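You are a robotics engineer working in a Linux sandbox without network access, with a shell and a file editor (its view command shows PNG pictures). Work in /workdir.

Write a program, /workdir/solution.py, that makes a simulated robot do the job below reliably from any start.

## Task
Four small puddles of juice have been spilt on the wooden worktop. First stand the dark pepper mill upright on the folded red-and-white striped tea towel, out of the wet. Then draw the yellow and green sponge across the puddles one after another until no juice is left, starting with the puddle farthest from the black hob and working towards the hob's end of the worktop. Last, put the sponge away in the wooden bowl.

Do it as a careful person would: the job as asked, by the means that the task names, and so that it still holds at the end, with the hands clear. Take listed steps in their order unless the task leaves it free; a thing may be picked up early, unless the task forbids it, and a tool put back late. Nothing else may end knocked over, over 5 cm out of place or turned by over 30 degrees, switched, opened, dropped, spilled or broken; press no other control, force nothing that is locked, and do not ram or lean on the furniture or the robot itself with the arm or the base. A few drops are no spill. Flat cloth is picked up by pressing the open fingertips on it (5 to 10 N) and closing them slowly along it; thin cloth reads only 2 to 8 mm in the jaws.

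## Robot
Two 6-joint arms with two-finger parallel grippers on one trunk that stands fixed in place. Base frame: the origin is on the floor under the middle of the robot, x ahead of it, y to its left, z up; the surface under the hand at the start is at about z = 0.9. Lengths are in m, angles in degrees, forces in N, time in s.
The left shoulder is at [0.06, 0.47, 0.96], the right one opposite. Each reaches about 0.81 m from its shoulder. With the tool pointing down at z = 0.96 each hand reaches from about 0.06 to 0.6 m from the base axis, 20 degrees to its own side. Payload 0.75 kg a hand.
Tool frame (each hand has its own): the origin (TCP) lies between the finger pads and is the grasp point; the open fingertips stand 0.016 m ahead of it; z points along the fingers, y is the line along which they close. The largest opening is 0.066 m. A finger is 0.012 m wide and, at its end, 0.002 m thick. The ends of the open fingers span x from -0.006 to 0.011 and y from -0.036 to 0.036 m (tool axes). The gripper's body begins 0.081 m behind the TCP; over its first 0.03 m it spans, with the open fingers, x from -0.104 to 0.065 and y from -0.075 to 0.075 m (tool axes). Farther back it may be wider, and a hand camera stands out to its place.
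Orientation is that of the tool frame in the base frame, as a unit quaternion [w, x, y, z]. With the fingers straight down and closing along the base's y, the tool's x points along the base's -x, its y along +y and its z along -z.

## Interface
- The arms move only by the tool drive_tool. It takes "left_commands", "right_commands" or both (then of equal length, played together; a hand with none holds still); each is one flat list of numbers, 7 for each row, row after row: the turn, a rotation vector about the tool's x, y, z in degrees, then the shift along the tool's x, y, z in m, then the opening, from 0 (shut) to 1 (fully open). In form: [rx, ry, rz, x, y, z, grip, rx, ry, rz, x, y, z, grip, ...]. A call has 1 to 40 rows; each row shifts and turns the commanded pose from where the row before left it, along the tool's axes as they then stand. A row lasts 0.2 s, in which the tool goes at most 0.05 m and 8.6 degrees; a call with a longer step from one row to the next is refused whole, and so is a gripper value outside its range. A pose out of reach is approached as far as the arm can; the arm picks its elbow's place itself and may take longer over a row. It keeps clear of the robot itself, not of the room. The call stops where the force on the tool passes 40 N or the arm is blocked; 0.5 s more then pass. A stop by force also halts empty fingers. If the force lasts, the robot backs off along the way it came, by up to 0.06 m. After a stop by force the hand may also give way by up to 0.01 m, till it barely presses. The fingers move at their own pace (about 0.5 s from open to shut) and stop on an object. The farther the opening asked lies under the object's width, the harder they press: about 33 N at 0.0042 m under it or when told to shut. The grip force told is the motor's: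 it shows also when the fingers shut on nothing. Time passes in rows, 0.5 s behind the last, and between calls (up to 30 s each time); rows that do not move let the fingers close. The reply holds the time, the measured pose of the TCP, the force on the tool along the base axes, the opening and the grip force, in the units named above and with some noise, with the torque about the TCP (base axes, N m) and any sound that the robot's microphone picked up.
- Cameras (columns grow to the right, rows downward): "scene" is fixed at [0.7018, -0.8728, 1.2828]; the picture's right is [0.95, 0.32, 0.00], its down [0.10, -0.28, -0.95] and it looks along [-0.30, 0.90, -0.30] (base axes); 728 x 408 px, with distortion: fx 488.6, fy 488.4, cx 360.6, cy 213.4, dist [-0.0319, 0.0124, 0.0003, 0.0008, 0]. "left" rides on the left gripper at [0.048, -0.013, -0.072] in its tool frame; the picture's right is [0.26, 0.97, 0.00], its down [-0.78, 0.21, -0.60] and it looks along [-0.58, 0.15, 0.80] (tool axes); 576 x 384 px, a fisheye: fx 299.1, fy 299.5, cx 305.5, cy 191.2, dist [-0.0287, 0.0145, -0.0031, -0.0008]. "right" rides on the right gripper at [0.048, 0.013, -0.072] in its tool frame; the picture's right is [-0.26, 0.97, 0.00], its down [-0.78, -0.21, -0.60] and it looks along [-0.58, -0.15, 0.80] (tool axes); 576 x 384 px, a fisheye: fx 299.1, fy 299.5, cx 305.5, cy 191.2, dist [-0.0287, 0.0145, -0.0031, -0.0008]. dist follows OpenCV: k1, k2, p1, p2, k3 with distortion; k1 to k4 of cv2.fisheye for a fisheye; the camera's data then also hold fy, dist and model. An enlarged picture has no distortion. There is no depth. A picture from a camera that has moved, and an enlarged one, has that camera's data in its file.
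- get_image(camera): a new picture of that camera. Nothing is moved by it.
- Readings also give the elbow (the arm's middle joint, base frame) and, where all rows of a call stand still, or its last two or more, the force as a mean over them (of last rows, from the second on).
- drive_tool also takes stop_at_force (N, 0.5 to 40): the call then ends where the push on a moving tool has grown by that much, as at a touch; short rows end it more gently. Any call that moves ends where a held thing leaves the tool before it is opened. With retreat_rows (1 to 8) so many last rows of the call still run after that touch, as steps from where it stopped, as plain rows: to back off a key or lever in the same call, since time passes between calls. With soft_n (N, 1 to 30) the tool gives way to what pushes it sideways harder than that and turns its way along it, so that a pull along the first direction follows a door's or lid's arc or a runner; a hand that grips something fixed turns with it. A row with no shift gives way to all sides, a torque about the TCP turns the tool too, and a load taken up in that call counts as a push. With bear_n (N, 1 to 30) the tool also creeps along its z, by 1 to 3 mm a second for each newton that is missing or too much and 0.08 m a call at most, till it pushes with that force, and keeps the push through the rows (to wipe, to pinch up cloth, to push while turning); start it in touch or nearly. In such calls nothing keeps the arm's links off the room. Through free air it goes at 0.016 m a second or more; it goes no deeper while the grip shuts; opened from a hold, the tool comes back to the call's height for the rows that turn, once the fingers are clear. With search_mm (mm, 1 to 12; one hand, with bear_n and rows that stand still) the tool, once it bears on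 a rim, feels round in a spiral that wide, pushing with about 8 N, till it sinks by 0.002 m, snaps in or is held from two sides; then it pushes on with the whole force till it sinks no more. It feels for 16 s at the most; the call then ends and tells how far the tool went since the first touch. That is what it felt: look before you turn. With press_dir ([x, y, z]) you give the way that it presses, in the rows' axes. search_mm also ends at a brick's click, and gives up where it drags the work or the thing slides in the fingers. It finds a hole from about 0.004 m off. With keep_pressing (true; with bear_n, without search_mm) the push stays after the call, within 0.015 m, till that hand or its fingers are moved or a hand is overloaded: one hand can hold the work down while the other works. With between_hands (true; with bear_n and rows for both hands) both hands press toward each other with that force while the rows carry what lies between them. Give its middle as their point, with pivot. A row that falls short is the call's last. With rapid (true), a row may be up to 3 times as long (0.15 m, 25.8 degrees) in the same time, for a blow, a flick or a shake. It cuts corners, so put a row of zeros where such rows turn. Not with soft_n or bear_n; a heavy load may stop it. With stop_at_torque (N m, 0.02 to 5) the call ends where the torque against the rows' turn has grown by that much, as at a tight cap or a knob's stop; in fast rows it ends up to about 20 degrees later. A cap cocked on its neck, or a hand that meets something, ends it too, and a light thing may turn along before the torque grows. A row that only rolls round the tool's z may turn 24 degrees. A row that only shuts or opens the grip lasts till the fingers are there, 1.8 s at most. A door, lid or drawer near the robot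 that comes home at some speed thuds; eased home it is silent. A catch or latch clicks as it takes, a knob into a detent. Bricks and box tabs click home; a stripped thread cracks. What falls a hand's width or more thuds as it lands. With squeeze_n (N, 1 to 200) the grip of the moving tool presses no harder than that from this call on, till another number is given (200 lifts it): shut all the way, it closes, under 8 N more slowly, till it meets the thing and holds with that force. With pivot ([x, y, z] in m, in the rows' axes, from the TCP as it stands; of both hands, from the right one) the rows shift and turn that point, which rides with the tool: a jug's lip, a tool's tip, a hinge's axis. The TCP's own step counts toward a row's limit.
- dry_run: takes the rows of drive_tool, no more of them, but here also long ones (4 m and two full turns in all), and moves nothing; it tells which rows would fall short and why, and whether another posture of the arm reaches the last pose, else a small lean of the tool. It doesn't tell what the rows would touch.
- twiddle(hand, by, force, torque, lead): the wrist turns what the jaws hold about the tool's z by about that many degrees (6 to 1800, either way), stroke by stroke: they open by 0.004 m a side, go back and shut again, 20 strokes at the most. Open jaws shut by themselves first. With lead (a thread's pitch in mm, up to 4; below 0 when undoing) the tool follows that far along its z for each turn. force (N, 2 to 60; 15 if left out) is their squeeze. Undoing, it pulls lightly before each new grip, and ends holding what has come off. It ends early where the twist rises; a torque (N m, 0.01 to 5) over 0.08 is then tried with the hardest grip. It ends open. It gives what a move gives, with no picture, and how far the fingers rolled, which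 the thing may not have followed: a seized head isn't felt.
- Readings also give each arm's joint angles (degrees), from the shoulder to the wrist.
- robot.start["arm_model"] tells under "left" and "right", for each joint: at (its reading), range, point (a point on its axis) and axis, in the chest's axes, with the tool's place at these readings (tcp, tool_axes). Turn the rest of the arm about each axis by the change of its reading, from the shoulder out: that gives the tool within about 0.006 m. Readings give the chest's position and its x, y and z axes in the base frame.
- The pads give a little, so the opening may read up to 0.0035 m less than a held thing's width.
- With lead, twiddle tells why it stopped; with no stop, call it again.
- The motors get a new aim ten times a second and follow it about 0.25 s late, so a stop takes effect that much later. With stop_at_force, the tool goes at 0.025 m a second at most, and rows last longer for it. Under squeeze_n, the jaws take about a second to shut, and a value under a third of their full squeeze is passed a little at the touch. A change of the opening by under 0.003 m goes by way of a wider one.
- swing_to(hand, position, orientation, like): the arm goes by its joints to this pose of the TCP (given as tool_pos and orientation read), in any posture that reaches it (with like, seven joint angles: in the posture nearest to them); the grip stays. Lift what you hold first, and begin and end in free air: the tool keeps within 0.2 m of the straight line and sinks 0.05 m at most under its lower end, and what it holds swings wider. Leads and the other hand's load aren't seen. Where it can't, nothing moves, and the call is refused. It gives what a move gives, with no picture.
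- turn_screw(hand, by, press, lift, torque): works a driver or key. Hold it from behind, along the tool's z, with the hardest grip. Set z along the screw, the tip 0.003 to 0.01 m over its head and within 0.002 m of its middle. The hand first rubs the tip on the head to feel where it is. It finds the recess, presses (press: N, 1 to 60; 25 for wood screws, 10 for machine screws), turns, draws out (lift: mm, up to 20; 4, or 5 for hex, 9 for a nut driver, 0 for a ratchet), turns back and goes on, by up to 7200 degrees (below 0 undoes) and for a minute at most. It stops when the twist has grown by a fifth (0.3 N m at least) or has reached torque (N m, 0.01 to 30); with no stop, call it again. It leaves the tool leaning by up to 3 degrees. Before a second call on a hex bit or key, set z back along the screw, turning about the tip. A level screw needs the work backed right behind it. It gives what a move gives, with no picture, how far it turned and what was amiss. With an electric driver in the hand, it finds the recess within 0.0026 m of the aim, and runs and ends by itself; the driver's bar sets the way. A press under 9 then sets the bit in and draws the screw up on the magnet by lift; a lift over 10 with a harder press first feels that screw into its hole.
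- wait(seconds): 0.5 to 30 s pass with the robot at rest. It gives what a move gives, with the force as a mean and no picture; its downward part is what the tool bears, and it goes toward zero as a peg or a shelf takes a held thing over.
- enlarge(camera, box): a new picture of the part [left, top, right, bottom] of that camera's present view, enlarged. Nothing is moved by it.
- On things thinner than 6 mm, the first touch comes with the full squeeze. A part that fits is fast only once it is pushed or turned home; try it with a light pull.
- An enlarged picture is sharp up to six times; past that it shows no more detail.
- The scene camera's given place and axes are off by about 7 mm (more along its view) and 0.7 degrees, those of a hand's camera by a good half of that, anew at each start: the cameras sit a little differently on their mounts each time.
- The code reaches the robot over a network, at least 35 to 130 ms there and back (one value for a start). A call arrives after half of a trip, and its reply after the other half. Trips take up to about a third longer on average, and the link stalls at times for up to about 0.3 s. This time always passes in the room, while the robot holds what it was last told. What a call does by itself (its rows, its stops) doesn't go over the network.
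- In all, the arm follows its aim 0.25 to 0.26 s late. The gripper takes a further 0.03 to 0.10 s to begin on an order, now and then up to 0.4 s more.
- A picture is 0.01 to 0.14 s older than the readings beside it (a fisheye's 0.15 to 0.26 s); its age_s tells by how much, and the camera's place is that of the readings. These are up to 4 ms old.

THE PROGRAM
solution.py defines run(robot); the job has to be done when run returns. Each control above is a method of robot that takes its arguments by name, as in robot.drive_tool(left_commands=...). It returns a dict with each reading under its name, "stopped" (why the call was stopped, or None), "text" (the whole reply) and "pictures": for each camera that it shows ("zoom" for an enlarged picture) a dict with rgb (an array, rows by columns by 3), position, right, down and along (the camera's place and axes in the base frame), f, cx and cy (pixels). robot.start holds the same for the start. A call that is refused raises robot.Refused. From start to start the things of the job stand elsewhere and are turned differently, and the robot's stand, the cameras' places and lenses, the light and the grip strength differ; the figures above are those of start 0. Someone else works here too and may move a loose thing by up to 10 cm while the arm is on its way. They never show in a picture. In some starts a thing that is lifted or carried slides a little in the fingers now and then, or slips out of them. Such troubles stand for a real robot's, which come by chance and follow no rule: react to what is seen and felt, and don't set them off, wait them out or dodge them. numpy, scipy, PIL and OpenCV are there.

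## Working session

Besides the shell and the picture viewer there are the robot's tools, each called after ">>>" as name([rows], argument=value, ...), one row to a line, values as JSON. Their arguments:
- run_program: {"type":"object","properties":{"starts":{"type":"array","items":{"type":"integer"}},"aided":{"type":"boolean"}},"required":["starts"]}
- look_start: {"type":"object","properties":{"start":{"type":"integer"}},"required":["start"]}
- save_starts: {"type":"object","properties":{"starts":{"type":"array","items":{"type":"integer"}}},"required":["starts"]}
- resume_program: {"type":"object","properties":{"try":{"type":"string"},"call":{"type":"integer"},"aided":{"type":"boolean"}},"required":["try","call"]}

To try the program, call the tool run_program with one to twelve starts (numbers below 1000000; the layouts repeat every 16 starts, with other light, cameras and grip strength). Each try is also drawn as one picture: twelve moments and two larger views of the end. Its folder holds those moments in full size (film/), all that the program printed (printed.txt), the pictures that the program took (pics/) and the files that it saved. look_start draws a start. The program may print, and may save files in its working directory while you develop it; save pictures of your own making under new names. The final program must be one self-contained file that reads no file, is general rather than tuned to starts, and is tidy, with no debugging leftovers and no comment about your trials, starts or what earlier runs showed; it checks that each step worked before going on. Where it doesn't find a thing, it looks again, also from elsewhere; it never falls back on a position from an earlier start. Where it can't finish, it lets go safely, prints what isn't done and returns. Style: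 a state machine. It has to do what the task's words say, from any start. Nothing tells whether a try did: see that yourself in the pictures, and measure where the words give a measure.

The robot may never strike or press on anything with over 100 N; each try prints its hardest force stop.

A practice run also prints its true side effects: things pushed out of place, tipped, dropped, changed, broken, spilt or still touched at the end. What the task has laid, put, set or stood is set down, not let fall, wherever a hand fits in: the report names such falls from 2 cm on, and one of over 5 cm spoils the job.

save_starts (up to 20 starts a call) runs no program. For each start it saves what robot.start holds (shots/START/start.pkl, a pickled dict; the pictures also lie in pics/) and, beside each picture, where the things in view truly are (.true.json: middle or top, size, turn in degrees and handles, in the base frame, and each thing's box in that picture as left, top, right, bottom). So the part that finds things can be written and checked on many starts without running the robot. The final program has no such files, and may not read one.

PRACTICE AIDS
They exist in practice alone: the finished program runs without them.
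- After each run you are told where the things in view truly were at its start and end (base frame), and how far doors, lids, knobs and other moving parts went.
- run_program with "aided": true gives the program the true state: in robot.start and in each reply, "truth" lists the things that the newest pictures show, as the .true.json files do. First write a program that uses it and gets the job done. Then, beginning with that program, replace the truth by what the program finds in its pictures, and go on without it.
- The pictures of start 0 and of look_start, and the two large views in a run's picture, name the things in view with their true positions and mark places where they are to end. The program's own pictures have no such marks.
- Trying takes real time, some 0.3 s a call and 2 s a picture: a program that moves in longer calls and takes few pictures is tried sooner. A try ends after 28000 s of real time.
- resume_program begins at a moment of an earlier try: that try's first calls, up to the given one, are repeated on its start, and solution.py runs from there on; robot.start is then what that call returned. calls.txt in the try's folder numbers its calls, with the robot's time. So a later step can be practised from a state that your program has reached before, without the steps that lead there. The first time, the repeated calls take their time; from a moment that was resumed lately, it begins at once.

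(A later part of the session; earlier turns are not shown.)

View /workdir/w/a.png

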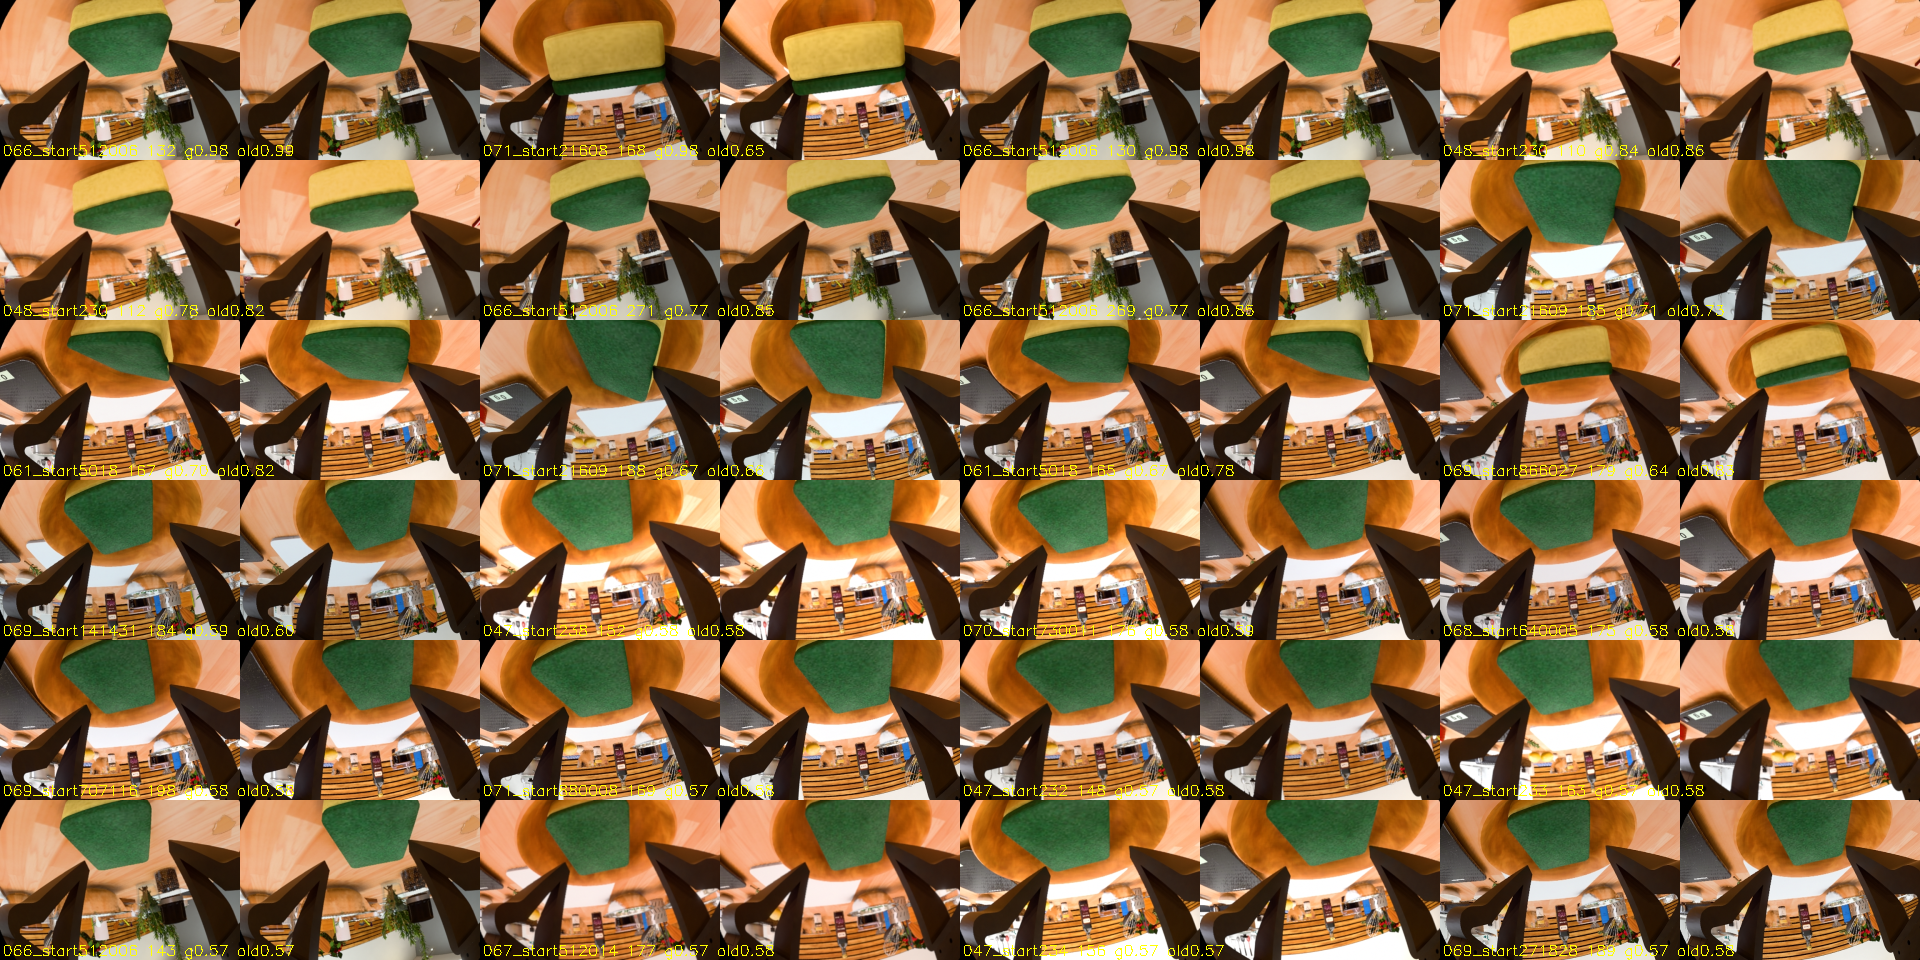

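View /workdir/w/b.png

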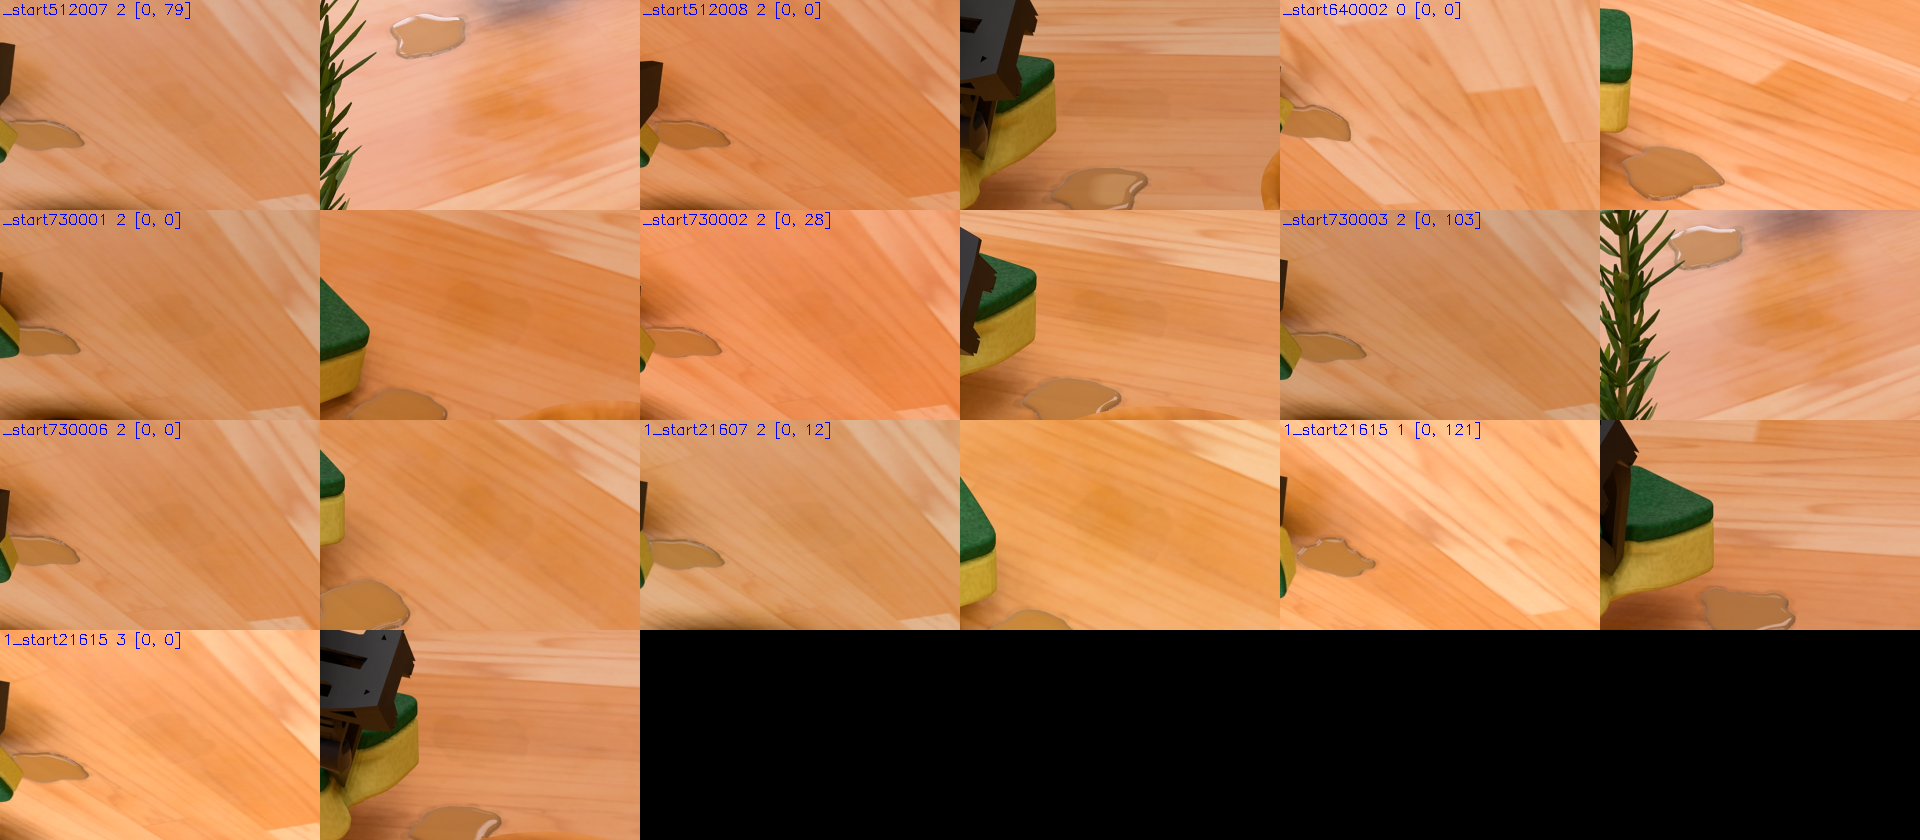

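```bash
cd /workdir && ls src && wc -l src/*.py && md5sum solution.py && cat src/60_job.py
```

```text
00_head.py
10_geometry.py
20_view.py
30_worktop.py
40_arm.py
50_find.py
55_plan.py
60_job.py
   21 src/00_head.py
  134 src/10_geometry.py
  119 src/20_view.py
  127 src/30_worktop.py
  333 src/40_arm.py
  316 src/50_find.py
  180 src/55_plan.py
  471 src/60_job.py
 1701 total
49d4521e515d9ea4653799ce0f734706  solution.py
# ---------------------------------------------------------------- the job

class Job:
    """The state machine. Each state does one step, checks it and returns the next state."""

    SURVEY = [((0.26, 0.52, 1.17), 0, 8), ((0.30, 0.37, 1.16), 0, 3), ((0.38, 0.22, 1.13), -15, 12),
              ((0.38, 0.05, 1.08), -25, 24), ((0.33, -0.03, 1.08), -70, 35)]    # for the left hand
    PUDDLES = 4
    STROKES = 5         # over one puddle
    RETRIES = 7         # after one and the same setback
    PATIENCE = 24       # visits to one state

    def __init__(self, robot):
        self.robot = robot
        self.arms = self.left, self.right = Arm(robot, "left"), Arm(robot, "right")
        self.worktop = Worktop()
        self.scene_fix = None       # from the scene camera's given pose to its true one
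        self.things = {}            # the last sighting of each, by name
        self.puddles = None         # those still to wipe, in their order
        self.remnant = None         # what a stroke has left of the first
        self.strokes = 0            # over it so far
        self.shoves = 0             # since the sponge was last gripped
        self.juice_stayed = False
        self.plan = None
        self.mill_done = self.sponge_done = False
        self.visits, self.setbacks = Counter(), Counter()

    def run(self):
        state = self.choose
        while state:
            self.visits[state] += state != self.choose
            if self.visits[state] > self.PATIENCE or max(self.setbacks.values(), default=0) > self.RETRIES:
                state = self.give_up
            dbg("==", state.__name__)
            try:
                state = state()
            except (Setback, self.robot.Refused) as setback:
                if str(setback) not in self.setbacks:
                    print(f"{state.__name__}: {setback}")
                dbg("SETBACK", setback)
                self.setbacks[str(setback)] += 1
                state = None if state == self.give_up else self.recover
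        self.report()

    def report(self):
        undone = [text for done, text in ((self.mill_done, "the pepper mill is not on the towel"),
                                          (self.puddles == [] and not self.juice_stayed, "not all juice is wiped up"),
                                          (self.sponge_done, "the sponge is not in the bowl")) if not done]
        print("Not done: " + "; ".join(undone) + "." if undone else "Done.")

    # -- seeing

    def thing(self, shape):
        return self.things[shape.name]

    def obstacles(self, *but):
        skipped = [shape.name for shape in (*but, self.left.held, self.right.held) if shape]
        return [thing for name, thing in self.things.items() if name not in skipped]

    def level_at(self, point):
        return TOP + TOWEL.height * (self.thing(TOWEL).beside(point) < 0)

    def without_arms(self, view, arms):
        for arm in arms:
            points, radii = arm.body(arm.pose)
            view.hide(points, radii + 0.014)
        return view

    def hand_view(self, arm):
        return self.without_arms(arm.look(self.worktop), [other for other in self.arms if other is not arm])

    def scene_view(self):
        view = View(self.robot.get_image(camera="scene")["pictures"]["scene"])
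        view.pose = self.scene_fix @ view.given
        return self.without_arms(view, self.arms)

    def close_up(self, camera, view, point, radius):
        """An enlarged picture of the worktop about a point, without the things in front of it."""
        zoom = View(self.robot.enlarge(camera=camera, box=view.box(point, radius))["pictures"]["zoom"])
        zoom.pose = view.pose @ view.given.inverse() @ zoom.given
        for thing in self.obstacles() + [arm.carried() for arm in self.arms if arm.held]:
            zoom.cover(thing.envelope(0.006))
        return zoom

    def sight(self, shape, views, reach=0.16):
        """Find a thing near where it was last seen. Returns how far off it is, or None."""
        last = self.thing(shape)

        def search(form):
            found = find(form, views, last.p, reach, last.p[2])
            if found and shape is not TOWEL and self.level_at(found.p) != found.p[2]:
                found = find(form, views, found.p, 0.06, self.level_at(found.p))
            return found

        found = search(shape)
        if shape is SPONGE and not (found and found.quality > 0.6):
            for other in filter(None, map(search, TUMBLED_SPONGES)):
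                if other.quality > (found.quality + 0.25 * (found.shape is SPONGE) if found else 0.45):
                    found = other
        if not found:
            return None
        twist = wrapped(found.yaw - last.yaw, 180)
        self.things[shape.name] = found._replace(yaw=last.yaw + twist)
        return span(found.p, last.p) + abs(twist) / 1000 * (shape is SPONGE)

    def look_for(self, shape, *arms):
        """Find a thing afresh with these hands and the scene camera, if need be from other sides."""
        views = []
        for swing, reach in ((0, 0.16), (20, 0.25), (-20, 0.5)):
            for arm in arms:
                self.travel(arm, vantage(arm, self.thing(shape).p, swing * arm.side))
                views.append(self.hand_view(arm))
            shift = self.sight(shape, views + [self.scene_view()], reach)
            if shift is not None:
                return shift
        raise Setback(f"the {shape.name} is not to be seen")

    def seen_in_place(self, arm, shape, tolerance):
        """Look from where the hand is. Returns whether the thing still is where the plan has it."""
        shift = self.sight(shape, [self.hand_view(arm)])
        if shift is None or shift > tolerance:
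            self.back_off(arm)
        if shift is None:
            self.look_for(shape, arm)
        return shift is not None and shift <= tolerance

    def mill_has_slid(self):
        hold = mill_slide(self.left.snap(), self.left.pose, self.left.hold)
        self.left.hold = hold or self.left.hold
        return hold is not None

    # -- moving

    def travel(self, arm, pose, speed=0.16):
        if max(np.divide(arm.true(arm.aim).apart(pose), (0.002, 1))) > 1:
            arm.move(*arm.route(pose, self.obstacles()), speed=speed, pause=2)

    def survey_pose(self, arm, index, shift=0.0):
        (x, y, z), heading, tilt = self.SURVEY[index]
        return Pose.aimed((x + shift, arm.side * y, z + shift), arm.side * heading, tilt)

    def park(self, arm):
        self.travel(arm, self.survey_pose(arm, 0), 0.2)

    def back_off(self, arm):
        """Draw the empty hand out along its fingers from what is between or under them."""
        pose = arm.true(arm.aim)
        if pose.p[2] < TOP + 0.13:
            arm.move(pose.shifted(-0.075 * pose.R[:, 2]), speed=0.06)

    def leave_sponge(self, release):
        """Open the jaws here, rise just clear and sway. The sponge has to stay put; else they work it loose."""
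        arm = self.right
        bed = release.drawn_back(0, -SPONGE_SAG)
        low, clear = bed.drawn_back(0, 0.007), bed.drawn_back(0, 0.031)

        def swayed(side):
            arm.move(clear.shifted(0.004 * UP + 0.01 * side * bed.R[:, 1]), speed=0.04, pause=3)
            return arm.snap()

        arm.move(release, speed=0.04, pause=1)
        if arm.held:
            self.things[SPONGE.name] = arm.carried()._replace(p=at_height(arm.carried().p, TOP))
        dbg("before", peek(self, arm, "sponge"))
        arm.let_go()
        dbg("after", peek(self, arm, "sponge"))
        for twist in (6, -6, 10, -10, 14, -14):
            arm.move(clear, speed=0.04)
            views = [swayed(1)]
            for side in (-1, 1):
                views.append(swayed(side))
                if sponge_stayed(views[-2:], bed.p):
                    return
            dbg("loosen", peek(self, arm, "sponge"))
            arm.move(clear, low, Pose.aimed(bed.p + 0.002 * UP, bed.heading + twist, bed.tilt), low, speed=0.04)
        sponge = self.thing(SPONGE)
        arm.take(sponge._replace(p=at_height(sponge.p, arm.pose.p[2] - SPONGE_GRIP_HEIGHT)), SPONGE_SQUEEZE, 0.01)
        raise Setback("the sponge sticks in the open fingers")

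    def lay_sponge_back(self):
        """Lay the sponge down where it was taken from."""
        self.travel(self.right, self.plan.drawn_back(0.005, 0.03), 0.1)
        self.leave_sponge(self.plan.drawn_back(0, SPONGE_SAG))
        self.back_off(self.right)

    def at_bowl(self):
        """Whether the sponge is held over the bowl, or was last there."""
        sponge = self.right.carried() if self.right.held else self.thing(SPONGE)
        return self.thing(BOWL).beside(sponge.p) < -0.04

    def wiping_reach(self):
        return max([span(puddle.mean(0), self.right.chain.shoulder) + 0.025 for puddle in self.puddles], default=0.6)

    # -- states

    def choose(self):
        if self.puddles is None:
            return self.survey
        if not self.mill_done:
            return self.carry_mill if self.left.held else self.approach_mill
        if self.sponge_done:
            return self.inspect
        if self.puddles:
            return self.wipe if self.right.held else self.approach_sponge
        if self.at_bowl():
            return self.release_sponge if self.right.held else self.check_sponge
        return self.carry_sponge if self.right.held else self.approach_sponge

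    def survey(self):
        """Look over the worktop with both hands, calibrate them on its grain and find everything."""
        shift = (0.0, -0.03, 0.02)[(self.visits[self.survey] - 1) % 3]
        for arm in self.arms:
            self.park(arm)
        scene, views = View(self.robot.get_image(camera="scene")["pictures"]["scene"]), {}
        for arm in self.arms:
            views[arm] = []
            for index in range(len(self.SURVEY)):
                arm.move(self.survey_pose(arm, index, shift), pause=2)
                views[arm].append(arm.snap())
            self.park(arm)
        self.worktop = Worktop()
        if not calibrate(self.arms, self.worktop, views, [scene]):
            raise Setback("the pictures of the worktop do not fit together")
        self.scene_fix = scene.pose @ scene.given.inverse()
        views = views[self.left] + views[self.right]
        for shape in (MILL, TOWEL, SPONGE, BOWL):
            found = find(shape, views + [scene])
            if not found:
                raise Setback(f"the {shape.name} is not to be seen")
            self.things[shape.name] = found
        puddles, hob = find_puddles(views, self.obstacles())[:self.PUDDLES], find_hob(views)
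        if len(puddles) < self.PUDDLES or hob is None:
            raise Setback("the puddles or the hob are not to be seen")
        self.puddles = sorted(puddles, key=lambda puddle: -span(puddle.mean(0), hob))
        return self.choose

    def approach_mill(self):
        self.park(self.right)
        self.plan = plan_mill_grip(self.left, self.thing(MILL), self.obstacles(MILL))
        self.travel(self.left, self.left.eased(self.plan.drawn_back(0.125, 0.085)))
        return self.grip_mill if self.seen_in_place(self.left, MILL, 0.015) else self.approach_mill

    def grip_mill(self):
        arm = self.left

        def grip():
            return Pose(at_height(self.thing(MILL).p, self.plan.p[2]), self.plan.R)

        arm.move(grip().drawn_back(0.062, 0.025), speed=0.08, pause=2)
        if not self.seen_in_place(arm, MILL, 0.009 + 0.001 * self.visits[self.grip_mill]):
            return self.approach_mill
        arm.move(grip().drawn_back(0.042, 0.012), speed=0.05)
        arm.settle(grip().drawn_back(0.042, 0.012))
        arm.move(grip(), speed=0.04, pause=1)
        dbg("at", (arm.pose.p - grip().p) * 1000)
        if not arm.take(self.thing(MILL), 200, 0.15) or arm.gap < 0.05:
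            arm.let_go()
            raise Setback("the grip missed the pepper mill")
        dbg(peek(self, arm, "pepper mill"))
        return self.carry_mill

    def carry_mill(self):
        """Take the mill upright over the towel in short steps, and set out afresh if it slides in the fingers."""
        arm = self.left
        self.plan = plan_mill_place(arm, self.thing(TOWEL), self.obstacles(TOWEL))
        foot, last = arm.pose @ arm.hold, self.plan.drawn_back(0, 0.024)
        first = Pose(at_height(foot.p, last.p[2]), foot.R)
        for share in np.linspace(0, 1, int(span(first.p, last.p) / 0.025) + 2):
            arm.move(arm.holding(first.toward(last, share)), speed=0.06)
            if self.mill_has_slid():
                return self.carry_mill
        moved = self.look_for(TOWEL, self.right) > 0.02
        return self.carry_mill if self.mill_has_slid() or moved else self.place_mill

    def place_mill(self):
        arm = self.left
        if not arm.set_down(arm.holding(self.plan)):
            raise Setback("the pepper mill did not touch down")
        dbg(peek(self, arm, "pepper mill"))
        self.things[MILL.name] = Sighting(MILL, self.plan.p, 0.0)
        arm.let_go()
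        arm.move(arm.true(arm.aim).drawn_back(0.05, 0.025), speed=0.05)
        arm.move(arm.eased(Pose.aimed(arm.pose.drawn_back(0.02, 0.1).p, arm.pose.heading, 25)), pause=2)
        return self.check_mill

    def check_mill(self):
        views = [self.hand_view(self.left), self.hand_view(self.right), self.scene_view()]
        self.sight(TOWEL, views)
        if self.sight(MILL, views) is None:
            self.look_for(MILL, *self.arms)
        self.mill_done = self.thing(TOWEL).beside(self.thing(MILL).p) < -0.04
        return self.choose

    def approach_sponge(self):
        """Plan a grip, or a shove if the sponge lies badly for one, and look at it from near by."""
        sponge, things = self.thing(SPONGE), self.obstacles(SPONGE)
        risk, first = plan_sponge_grip(self.right, sponge, things, self.wiping_reach())
        arm, last = self.right, None
        if risk > min(0.9 + 0.08 * self.shoves, WORST_RISK):
            juice = [puddle.mean(0) for puddle in self.puddles]
            shove = plan_shove(self.arms, self.right, sponge, things, juice, self.wiping_reach())
            if not shove and risk > WORST_RISK:
                self.look_for(SPONGE, *self.arms)
                raise Setback("the sponge is out of reach")
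            arm, first, last = shove or (arm, first, last)
        dbg("plan", risk, arm.name, first.p, first.heading, first.tilt, last and (last.p.round(3), last.heading))
        self.plan = arm, sponge.pose.inverse() @ first, last
        self.park(self.left if arm is self.right else self.right)
        self.travel(arm, arm.eased(Pose.aimed(at_height(first.drawn_back(0.08, 0).p, TOP + 0.135),
                                              first.heading, min(first.tilt, 38))))
        if not self.seen_in_place(arm, SPONGE, 0.012):
            return self.approach_sponge
        return self.shove_sponge if last else self.grip_sponge

    def shove_sponge(self):
        arm, hold, last = self.plan
        arm.move((self.thing(SPONGE).pose @ hold).drawn_back(0.045, 0.04), speed=0.08, pause=2)
        if not self.seen_in_place(arm, SPONGE, 0.012):
            return self.approach_sponge
        first = self.thing(SPONGE).pose @ hold
        deeper = -0.0015 * min(self.shoves, 2) * UP
        self.shoves += 1
        arm.set_grip(SHOVING_GAP)
        arm.move(first.drawn_back(0, 0.018), first.shifted(deeper), last.shifted(deeper), last.drawn_back(0, 0.02),
                 speed=0.05)
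        foot = last @ hold.inverse()
        self.things[SPONGE.name] = Sighting(SPONGE, at_height(foot.p, TOP), heading_of(foot.R[:, 0]))
        arm.let_go()
        arm.move(arm.eased(Pose.aimed(last.drawn_back(0.08, 0.09).p, last.heading, 38)), pause=2)
        if self.sight(SPONGE, [self.hand_view(arm)]) is None:
            self.look_for(SPONGE, arm)
        return self.approach_sponge

    def grip_sponge(self):
        arm, hold, _ = self.plan
        arm.move((self.thing(SPONGE).pose @ hold).drawn_back(0.045, 0.05), speed=0.08, pause=2)
        if not self.seen_in_place(arm, SPONGE, 0.01):
            return self.approach_sponge
        way = plan_straddle(arm, self.thing(SPONGE).pose @ hold, self.thing(SPONGE), self.obstacles(SPONGE))
        grip = self.plan = way[-1]
        lags = []
        for pose in way:
            arm.move(pose, speed=0.03)
            lags.append(arm.pose.p[2] - pose.p[2])
        dbg("at", (lags[-1] - lags[1]) * 1000)
        caught = "a finger caught on the sponge's edge"
        if lags[-1] - max(lags[1], -0.004) > 0.0032 + 0.0004 * self.setbacks[caught]:    # the hand is borne up
            self.leave_sponge(grip.drawn_back(0, SPONGE_SAG))
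            raise Setback(caught)
        if not arm.take(self.thing(SPONGE)._replace(p=(grip @ hold.inverse()).p), SPONGE_SQUEEZE, 0.01):
            raise Setback("the grip missed the sponge")
        gap = arm.gap
        arm.move(grip.drawn_back(0.005, 0.02), speed=0.04)
        dbg(peek(self, arm, "sponge"))
        self.shoves = 0
        return self.choose if arm.gap > gap - 0.008 else self.regrip_sponge

    def wipe(self):
        """Draw the sponge to and fro across the first puddle, then take it out of the way."""
        arm = self.right
        juice = self.puddles[0] if self.remnant is None else self.remnant
        start, end = plan_stroke(arm, juice, self.puddles[1:], self.obstacles())
        press = -(0.007 if self.strokes % 2 else 0.004) * UP
        self.travel(arm, start.drawn_back(0.005, 0.022), 0.1)
        arm.move(start.shifted(press), end.shifted(press), speed=0.05)
        dbg("pressed", (arm.pose.p - end.p) * 1000, peek(self, arm, "sponge"))
        arm.move(start.shifted(press), start.drawn_back(0.005, 0.025), speed=0.05)
        self.strokes += 1
        self.travel(arm, plan_withdrawal(arm, self.puddles[0], self.obstacles()), 0.1)
        return self.check_puddle

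    def check_puddle(self):
        puddle, remains = self.puddles[0], []
        middle = puddle.mean(0)
        for swing in (-8, 10, -20):
            self.travel(self.left, vantage(self.left, middle, swing, 0.23, 0.55))
            views = {"left": self.hand_view(self.left), "scene": self.scene_view()}
            remains = [juice_left(self.close_up(name, view, middle, 0.09), puddle) for name, view in views.items()]
            dbg("left", [None if part is None else len(part) for part in remains])
            remains = [part for part in remains if part is not None]
            if remains:
                break
        self.remnant = max(remains, key=len, default=puddle)
        dry = len(self.remnant) <= 15 * (self.strokes - 1)
        if not dry and self.strokes < self.STROKES:
            return self.wipe if self.strokes % 2 else self.regrip_sponge
        self.juice_stayed |= not dry
        self.puddles, self.remnant, self.strokes = self.puddles[1:], None, 0
        return self.choose

    def regrip_sponge(self):
        self.lay_sponge_back()
        return self.approach_sponge

    def carry_sponge(self):
        """Wait in front of the bowl till it is seen to stay where it is, then lift the sponge over its rim."""
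        arm = self.right
        self.look_for(BOWL, self.left)
        self.travel(arm, plan_release(arm, self.thing(BOWL)).drawn_back(0.15, 0), 0.1)
        if self.look_for(BOWL, self.left) > 0.012:
            return self.carry_sponge
        release = plan_release(arm, self.thing(BOWL))
        above = Pose(at_height(release.p, TOP + BOWL.height + 0.062), release.R)
        arm.move(above.drawn_back(0.14, 0), above, speed=0.08)
        return self.release_sponge

    def release_sponge(self):
        release = plan_release(self.right, self.thing(BOWL))
        dbg("release", release.p, release.heading, release.tilt, self.right.hold.inverse().tilt)
        self.leave_sponge(release)
        self.right.move(release.drawn_back(0.02, 0.06), speed=0.06)
        return self.check_sponge

    def check_sponge(self):
        """With the right hand away, the left one or the scene camera has to see the sponge's colours in the bowl."""
        self.park(self.right)
        self.look_for(FILLED_BOWL, self.left)
        bowl = self.thing(BOWL)
        grid = plane(bowl.p, 0.07, 0.002, TOP + 0.055)
        counts = [np.sum((view.sample(green_or_yellow(view), grid) > 0.5) & (bowl.beside(grid) < -0.005))
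                  for view in (self.hand_view(self.left), self.scene_view())]
        dbg("green", "/".join(str(count * 4 // 100) for count in counts))
        self.sponge_done = max(counts) * 0.002 ** 2 > 0.3 * SPONGE.size[0] * SPONGE.size[1]
        if not self.sponge_done:
            self.look_for(SPONGE, *self.arms)
        return self.choose

    def inspect(self):
        """See that the pepper mill still stands on the towel."""
        self.travel(self.left, vantage(self.left, self.thing(MILL).p, -20))
        self.check_mill()
        return self.finish if self.mill_done else self.choose

    def finish(self):
        for arm in self.arms:
            self.park(arm)

    def recover(self):
        """Free the hands that hold nothing, and find out where a lost thing has got to."""
        for arm in self.arms:
            if not (arm.held and arm.gripping):
                lost = arm.held
                if lost:
                    foot = (arm.pose @ arm.hold).p
                    self.things[lost.name] = self.thing(lost)._replace(p=at_height(foot, TOP))
                arm.let_go()
                self.back_off(arm)
                if lost and arm is self.right and not self.puddles:
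                    return self.check_sponge
                if lost:
                    self.look_for(lost, arm)
        return self.choose

    def give_up(self):
        """Put down what is held and take the hands away."""
        with suppress(Setback):
            if self.right.held and not self.at_bowl():
                self.lay_sponge_back()
        with suppress(Setback):
            if self.left.held:
                mill = self.left.carried()
                self.left.set_down(self.left.holding(mill._replace(p=at_height(mill.p, self.level_at(mill.p))).pose))
        for arm in self.arms:
            with suppress(Setback):
                arm.let_go()
                self.back_off(arm)
                self.park(arm)


def run(robot):
    Job(robot).run()
```

```bash
cd /workdir && cat src/40_arm.py && cat w/t_sw3.py && cat w/build.sh
```

```text
# ---------------------------------------------------------------- arms

class Setback(Exception):
    """A step did not work out."""


def wires(*lines):
    """Points along these lines in the tool's frame and along their mirror images in the other finger."""
    points = np.concatenate([np.linspace(a, b, 5) for line in lines for a, b in zip(line, line[1:])])
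    return np.concatenate([points, points * [1, -1, 1]])


class Arm:
    """One arm, driven in true poses: its reading errors are calibrated and its friction is led."""

    TIPS = np.array([[0.0095, -0.0328, 0.016], [0.0095, 0.0328, 0.016]])  # corners the camera sees
    HAND = wires([(0.011, 0.036, 0.016), (0.02, 0.06, -0.04), (0.025, 0.072, -0.081), (0.025, 0, -0.081)],
                 [(-0.006, 0.036, 0.016), (-0.025, 0.05, -0.06), (-0.025, 0.072, -0.081), (-0.025, 0, -0.081)],
                 [(0.025, 0.072, -0.081), (0.025, 0.072, -0.111), (0.03, 0.03, -0.12), (0.03, 0.03, -0.2)],
                 [(0.03, 0.01, -0.1), (0.065, 0.02, -0.095), (0.065, 0.02, -0.075)],
                 [(-0.025, 0.025, -0.11), (-0.13, 0.025, -0.09)])
    LINK_RADIUS = 0.03
    LONGEST = 0.596     # from shoulder to wrist
    ERROR_SPREAD = np.array([0.02, 0.006, 0.006, 0.06, 0.02, 0.015] + [0.005] * 3 + [0.007] * 3)

    def __init__(self, robot, name):
        self.robot, self.name = robot, name
        self.side = 1 if name == "left" else -1
        self.chain = Chain(robot.start["arm_model"][name], np.array(robot.start["chest position"]))
        self.note(robot.start)
        self.given_mount = self.reading.inverse() @ View(robot.start["pictures"][name]).given
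        self.errors = np.zeros(12)      # joint offsets, then shift and turn of the camera on its mount
        self.drift = np.zeros(3)        # what the last picture showed beyond them
        self.samples = []               # (pose read, its posture, the camera's true pose)
        self.tip_rays = self.fingers = None
        self.grip, self.load = 1.0, 0.0
        self.held = self.hold = None    # the shape in the fingers, and its pose in the tool's frame
        self.anchor()

    def note(self, reply):
        w, x, y, z = reply[self.name + "_orientation"]
        self.reading = Pose(np.array(reply[self.name + "_tool_pos"]), Rotation.from_quat([x, y, z, w]).as_matrix())
        self.gap = reply[self.name + "_finger_gap"]
        self.squeeze = reply[self.name + "_grasp_force"]
        self.joints = reply[self.name + "_joint angles"]

    def anchor(self):
        """Make the commanded pose a known one, since the rows of drive_tool only add to it."""
        for _ in range(4):
            self.aim, posture = self.reading, self.chain.posture(self.reading)
            self.lag = self.trailing(posture, self.aim, 0)
            self.command = self.chain.bent(self.aim, -self.lag, posture)
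            x, y, z, w = Rotation.from_matrix(self.command.R).as_quat().tolist()
            try:
                reply = self.robot.swing_to(hand=self.name, position=self.command.p.tolist(),
                                            orientation=[w, x, y, z], like=self.joints)
            except self.robot.Refused:
                dbg("anchor refused")
                return
            self.note(reply)
            if not reply["stopped"]:
                return

    # -- calibration

    def mount(self, errors):
        return Pose(self.given_mount.p + errors[6:9], turn(errors[9:]) @ self.given_mount.R)

    def true(self, reading):
        return self.chain.bent(reading, self.errors[:6]).shifted(self.drift)

    def as_read(self, pose):
        return self.chain.bent(pose.shifted(-self.drift), -self.errors[:6])

    @property
    def pose(self):
        return self.true(self.reading)

    def learn_fingers(self, views):
        """Find the open fingers, which stay dark in all pictures, and the corners of their tips."""
        light = blur(np.max([view.rgb.max(2) for view in views], 0), 0.6)
        self.fingers = grown(light < 0.55 * np.percentile(light, 90), 3)
        fine, rays = cv2.resize(light, None, fx=4, fy=4), []
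        for tip in self.TIPS:
            u, v = views[0].lens(self.given_mount.local(tip)).astype(int)
            window = fine[4 * (v - 40):4 * (v + 45), 4 * (u - 45):4 * (u + 45)]
            rows, columns = np.nonzero(blobs(window < np.percentile(window, [4, 90]).mean(), 1)[0])
            best = np.argmax(-0.6 * np.sign(tip[1]) * columns - rows)
            rays.append([u - 45.375 + columns[best] / 4, v - 40.375 + rows[best] / 4])
        self.tip_rays = views[0].lens, np.array(rays)

    def add_sample(self, view):
        reading = view.given @ self.given_mount.inverse()
        self.samples.append((reading, self.chain.posture(reading), view))

    def misfit(self, errors, placed=lambda pose: pose):
        """How badly these errors explain the cameras' true poses and the fingertips' pixels."""
        mount = self.mount(errors)
        lens, tips = self.tip_rays
        parts = [errors / self.ERROR_SPREAD, (lens(mount.local(self.TIPS)) - tips).ravel() / 1.2]
        for reading, posture, view in self.samples:
            model, seen = self.chain.bent(reading, errors[:6], posture) @ mount, placed(view.pose)
            parts += [(seen.p - model.p) / 0.001, turn_of(seen.R @ model.R.T) / 0.003]
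        return np.concatenate(parts)

    def snap(self):
        """A picture from this hand, posed by the calibration."""
        view = View(self.robot.get_image(camera=self.name)["pictures"][self.name])
        view.pose = self.true(view.given @ self.given_mount.inverse()) @ self.mount(self.errors)
        if self.fingers is not None:
            view.blind = self.fingers
        return view

    def look(self, worktop):
        """A picture from this hand, posed by the wood grain where it can be; that renews the calibration."""
        view = self.snap()
        if worktop.locate(view):
            self.add_sample(view)
            self.errors = least_squares(self.misfit, self.errors, loss="soft_l1", max_nfev=4).x
            model = self.chain.bent(self.samples[-1][0], self.errors[:6])
            self.drift = (view.pose @ self.mount(self.errors).inverse()).p - model.p
        return view

    # -- room to move

    def body(self, pose):
        """Balls that outline the arm and what it holds: their middles and radii."""
        shoulder, _, elbow, wrist = self.chain.posture(pose)[2][:4]
        links = np.concatenate([np.linspace(shoulder, elbow, 10), np.linspace(elbow, wrist, 10)])
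        points = [links, pose.place(self.HAND)]
        if self.held:
            points.append((pose @ self.hold).place(stack((*self.held.size[:3], 0.0))))
        points = np.concatenate(points)
        return points, self.LINK_RADIUS * (np.arange(len(points)) < len(links))

    def strain(self, pose):
        """0 in an easy posture, 1 at the edge of the reach or of a joint, or near a straight wrist."""
        stretch = self.chain.stretch(pose)
        roll, bend, twist = np.degrees(np.abs(self.chain.posture(pose)[0][3:]))
        return max(0.0, (stretch - 0.53) / 0.058, (0.25 - stretch) / 0.07,
                   (30 - bend) / 17, (bend - 105) / 15, (roll - 95) / 45, (twist - 120) / 40)

    def risk(self, pose, things):
        """The strain, or if that is worse the nearness to things: 1 at a finger's width."""
        points, radii = self.body(pose)
        room = min((thing.clearance(points) - radii).min() for thing in things) if things else 1.0
        return max(self.strain(pose), (0.022 - room) / 0.012)

    def eased(self, pose):
        """The pose, steepened and drawn in as far as an easy posture asks for."""
        inward = -level(heading_of(self.chain.wrist(pose) - self.chain.shoulder))
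        options = [Pose.aimed(pose.p + back * inward, pose.heading, max(pose.tilt - steeper, 0))
                   for back, steeper in sorted(product(np.arange(0, 0.25, 0.015), range(0, 40, 6)),
                                               key=lambda change: change[0] + 0.003 * change[1])]
        return next((option for option in options if self.strain(option) < 0.75), pose)

    def route(self, goal, things):
        """The lowest way to a pose that keeps clear of things and of awkward postures."""
        start = self.true(self.aim)
        allowed = max(1.0, self.risk(start, things), self.risk(goal, things))

        def raised(pose, z):
            return self.eased(Pose.aimed(at_height(pose.p, max(z, pose.p[2])), pose.heading, min(pose.tilt, 35)))

        def excess(way):
            return sum(max(0.0, self.risk(a.toward(b, share), things) - allowed - 0.05)
                       for a, b in zip([start] + way, way) for share in np.linspace(0, 1, 14))

        ways = [[goal]] + [[raised(start, z), raised(goal, z), goal] for z in (0.97, 1.01, 1.06, 1.11, 1.17)]
        return min(ways, key=excess)

    # -- motion

    def trailing(self, posture, pose, direction, share=1.0):
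        """How far the joints rest from their commands (rad) after turning in these directions."""
        _, axes, pivots = posture
        out = np.cross(axes[1], UP)
        elbow, wrist, tool = (np.array([pivots[2], pivots[3], pose.p]) - pivots[0]) @ out
        weight = 0.5 * elbow + 0.5 * wrist + (0.3 + 2.0 * self.load) * tool
        sag = np.array([0, 0.35 + 2.0 * weight, 0.54 + self.load, 0, self.load, 0])
        friction = np.array([0.2, 0.35 + 1.8 * weight, 0.6, 0.4, 0.35, 0.35])
        return np.radians(sag - direction * friction * share)

    def send(self, commands, **options):
        """Drive through commanded poses. Returns whether nothing stopped the arm."""
        rows, last = [], self.command
        for command in commands:
            distance, angle = last.apart(command)
            count = int(max(distance / 0.048, angle / 8.2)) + 1
            for part in [last.toward(command, (i + 1) / count) for i in range(count)]:
                step = last.inverse() @ part
                rows.append([*np.degrees(turn_of(step.R)).tolist(), *step.p.tolist(), float(self.grip)])
                last = part
        self.command = last
        for first in range(0, len(rows), 40):
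            flat = [number for row in rows[first:first + 40] for number in row]
            reply = self.robot.drive_tool(**{self.name + "_commands": flat}, **options)
            self.note(reply)
            if reply["stopped"] or "out of reach" in reply["text"]:
                self.anchor()
                return False
        return True

    def follow(self, path, pause=0, **options):
        """Drive through true poses, one a row, leading each joint by what it will trail."""
        angles, commands = self.chain.posture(self.aim)[0], []
        for pose in path:
            self.aim = self.chain.drawn_in(self.as_read(pose), self.LONGEST)
            posture = self.chain.posture(self.aim)
            step, angles = posture[0] - angles, posture[0]
            moving = np.clip(np.abs(step) / np.radians(0.12), 0, 1)
            self.lag += moving * (self.trailing(posture, self.aim, np.sign(step)) - self.lag)
            commands.append(self.chain.bent(self.aim, -self.lag, posture))
        return self.send(commands + commands[-1:] * pause, **options)

    def line(self, poses, speed):
        """Poses, one a row, on straight lines through these, easing into and out of each."""
        path, last = [], self.true(self.aim)
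        for pose in poses:
            distance, angle = last.apart(pose)
            count = int(max(distance, angle * 0.004) / (speed * ROW_TIME)) + 2
            shares = np.arange(1, count + 1) / count
            path += [last.toward(pose, s - 0.09 * np.sin(2 * np.pi * s)) for s in shares]
            last = pose
        return path

    def move(self, *poses, speed=0.12, pause=0):
        """Go through these poses. Friction alone can stop a stretched arm, so it is tried once more, slowly."""
        for pose in poses:
            for pace in (speed, speed / 2):
                arrived = self.follow(self.line([pose], pace), pause * (pose is poses[-1]))
                if self.held and not self.gripping:
                    raise Setback(f"the {self.held.name} slipped out of the fingers")
                if arrived:
                    break
            else:
                raise Setback(f"the {self.name} arm was stopped")

    def set_down(self, pose, deepest=0.024):
        """Sink in small steps from just above this pose till what is held stands. Returns whether it does."""
        offsets = []
        for depth in np.arange(-0.018, deepest, 0.003):
            self.move(pose.shifted(-depth * UP), speed=0.04)
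            offsets.append(self.pose.p[2] - pose.p[2] + depth)
            dbg("down", depth, offsets[-1])
            if offsets[-1] > min(offsets) + 0.0045:
                return True
        return False

    def settle(self, pose, within=(0.003, 0.001, 0.003), rounds=6):
        """In free air, correct the hand till it is this near the pose (along, across, up)."""
        frame = np.array([level(pose.heading), pose.R[:, 1], UP])
        for _ in range(rounds):
            if np.all(np.abs(frame @ (self.pose.p - pose.p)) <= within):
                return True
            self.aim = self.as_read(pose)
            posture, now = self.chain.posture(self.aim), self.chain.posture(self.reading)[0]
            short, self.lag = posture[0] - now, now - self.chain.posture(self.command)[0]
            edge = self.trailing(posture, self.aim, np.sign(short), 0.8)
            stuck = (np.abs(short) > np.radians(0.05)) & (short * (self.lag - edge) > 0)
            self.lag[stuck] = edge[stuck]
            self.send([self.chain.bent(self.aim, -self.lag, posture)] * 2)
        return bool(np.all(np.abs(frame @ (self.pose.p - pose.p)) <= within))

    def set_grip(self, opening, **options):
        self.grip = opening / OPENING
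        for _ in range(4):
            if self.send([self.command], **options):
                break

    @property
    def gripping(self):
        return self.squeeze > 2.0 and self.gap > 0.01

    def take(self, thing, squeeze, load):
        """Close on a thing with this force. Returns whether it is held."""
        self.set_grip(0.0, squeeze_n=squeeze)
        self.send([self.command] * 3)
        dbg("took", self.gap, self.squeeze)
        if self.gripping:
            askew = 0.0 if thing.shape.round else wrapped(thing.yaw - self.pose.heading, 180)
            thing = thing._replace(yaw=self.pose.heading + askew)
            self.held, self.hold, self.load = thing.shape, self.pose.inverse() @ thing.pose, load
        return self.gripping

    def carried(self):
        """Where the held thing is."""
        foot = self.pose @ self.hold
        return Sighting(self.held, foot.p, heading_of(foot.R[:, 0]))

    def holding(self, foot):
        """The tool's pose that gives the held thing this one."""
        return foot @ self.hold.inverse()

    def let_go(self):
        self.held, self.load = None, 0.0
        if self.grip < 1:
            self.set_grip(OPENING)


def calibrate(arms, worktop, views, others):
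    """Fit both arms' errors to overlapping pictures, and lay those down as the worktop's map."""
    for arm in arms:
        arm.learn_fingers(views[arm])
        for view in views[arm]:
            view.blind = arm.fingers
    everything = [view for arm in arms for view in views[arm]] + others
    joined = [view for view, support in zip(everything, worktop.join(everything)) if support >= 30]
    for arm in arms:
        arm.samples = []
        for view in views[arm]:
            if view in joined:
                arm.add_sample(view)
    if min(len(arm.samples) for arm in arms) < 3:
        return False

    def placing(x):
        """The joined pictures may still lie shifted, turned and scaled on the worktop as a whole."""
        middle, R = at_height(WORK_CENTRE, TOP), turn(x[2] * UP)
        return lambda pose: Pose(middle + [x[0], x[1], 0] + (1 + x[3]) * R @ (pose.p - middle), R @ pose.R)

    def misfit(x):
        return np.concatenate([arm.misfit(errors, placing(x)) for arm, errors in zip(arms, x[4:].reshape(-1, 12))])

    fit = least_squares(misfit, np.zeros(4 + 12 * len(arms)), loss="soft_l1", x_scale=0.01).x
    for arm, errors in zip(arms, fit[4:].reshape(-1, 12)):
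        arm.errors = errors
    for view in joined:
        view.pose = placing(fit)(view.pose)
        worktop.add(view)
    return True


import sys,pickle
sys.path.insert(0,'/workdir/w')
from final_v6 import *
P=pickle.load(open('/tmp/sway.pkl','rb'))
def ov(a,b): return (np.sum(a&b)+40)/(np.sum(a|b)+40)
R=[]
for name,n,a,b,f in P:
    V=[View(a),View(b)]
    for v in V: v.blind=f
    old=ov(*(np.any(blobs(shrunk(green_or_yellow(v),2),1)[:1],0) for v in V))
    G=[np.any(blobs(shrunk((greenness(v)>0.5)&green_or_yellow(v),2),1)[:1],0) for v in V]
    R.append((ov(*G),old,name,n,[int(np.sum(g)) for g in G],V))
R.sort(key=lambda r:-r[0])
for r in R[:30]: print(round(r[0],2),round(r[1],2),*r[2:5])
print(np.percentile([r[0] for r in R],[0,25,50,75,90]), 'least green',sorted(min(r[4]) for r in R)[:10])
T=[]
for r in R[:24]:
    t=np.hstack([cv2.resize(v.rgb[...,::-1],(240,160),interpolation=cv2.INTER_AREA) for v in r[5]]); cv2.putText(t,f'{r[2]} {r[3]} g{r[0]:.2f} old{r[1]:.2f}',(2,155),0,0.5,(0,255,255),1); T.append(t)
cv2.imwrite('/workdir/w/a.png',np.vstack([np.hstack(T[i:i+4]) for i in range(0,24,4)]))
#!/bin/bash
# build.sh JOBFILE : development build;  build.sh final : the clean program
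cd /workdir
if [ "$1" = final ]; then cat src/[0-9]*.py | grep -v '^ *dbg(' > solution.py
elif [ -z "$1" ]; then cat src/[0-9]*.py w/dev_tail.py > solution.py
else cat src/[0-5]*.py "$1" w/dev_tail.py > solution.py; fi
python3 -m py_compile solution.py
```

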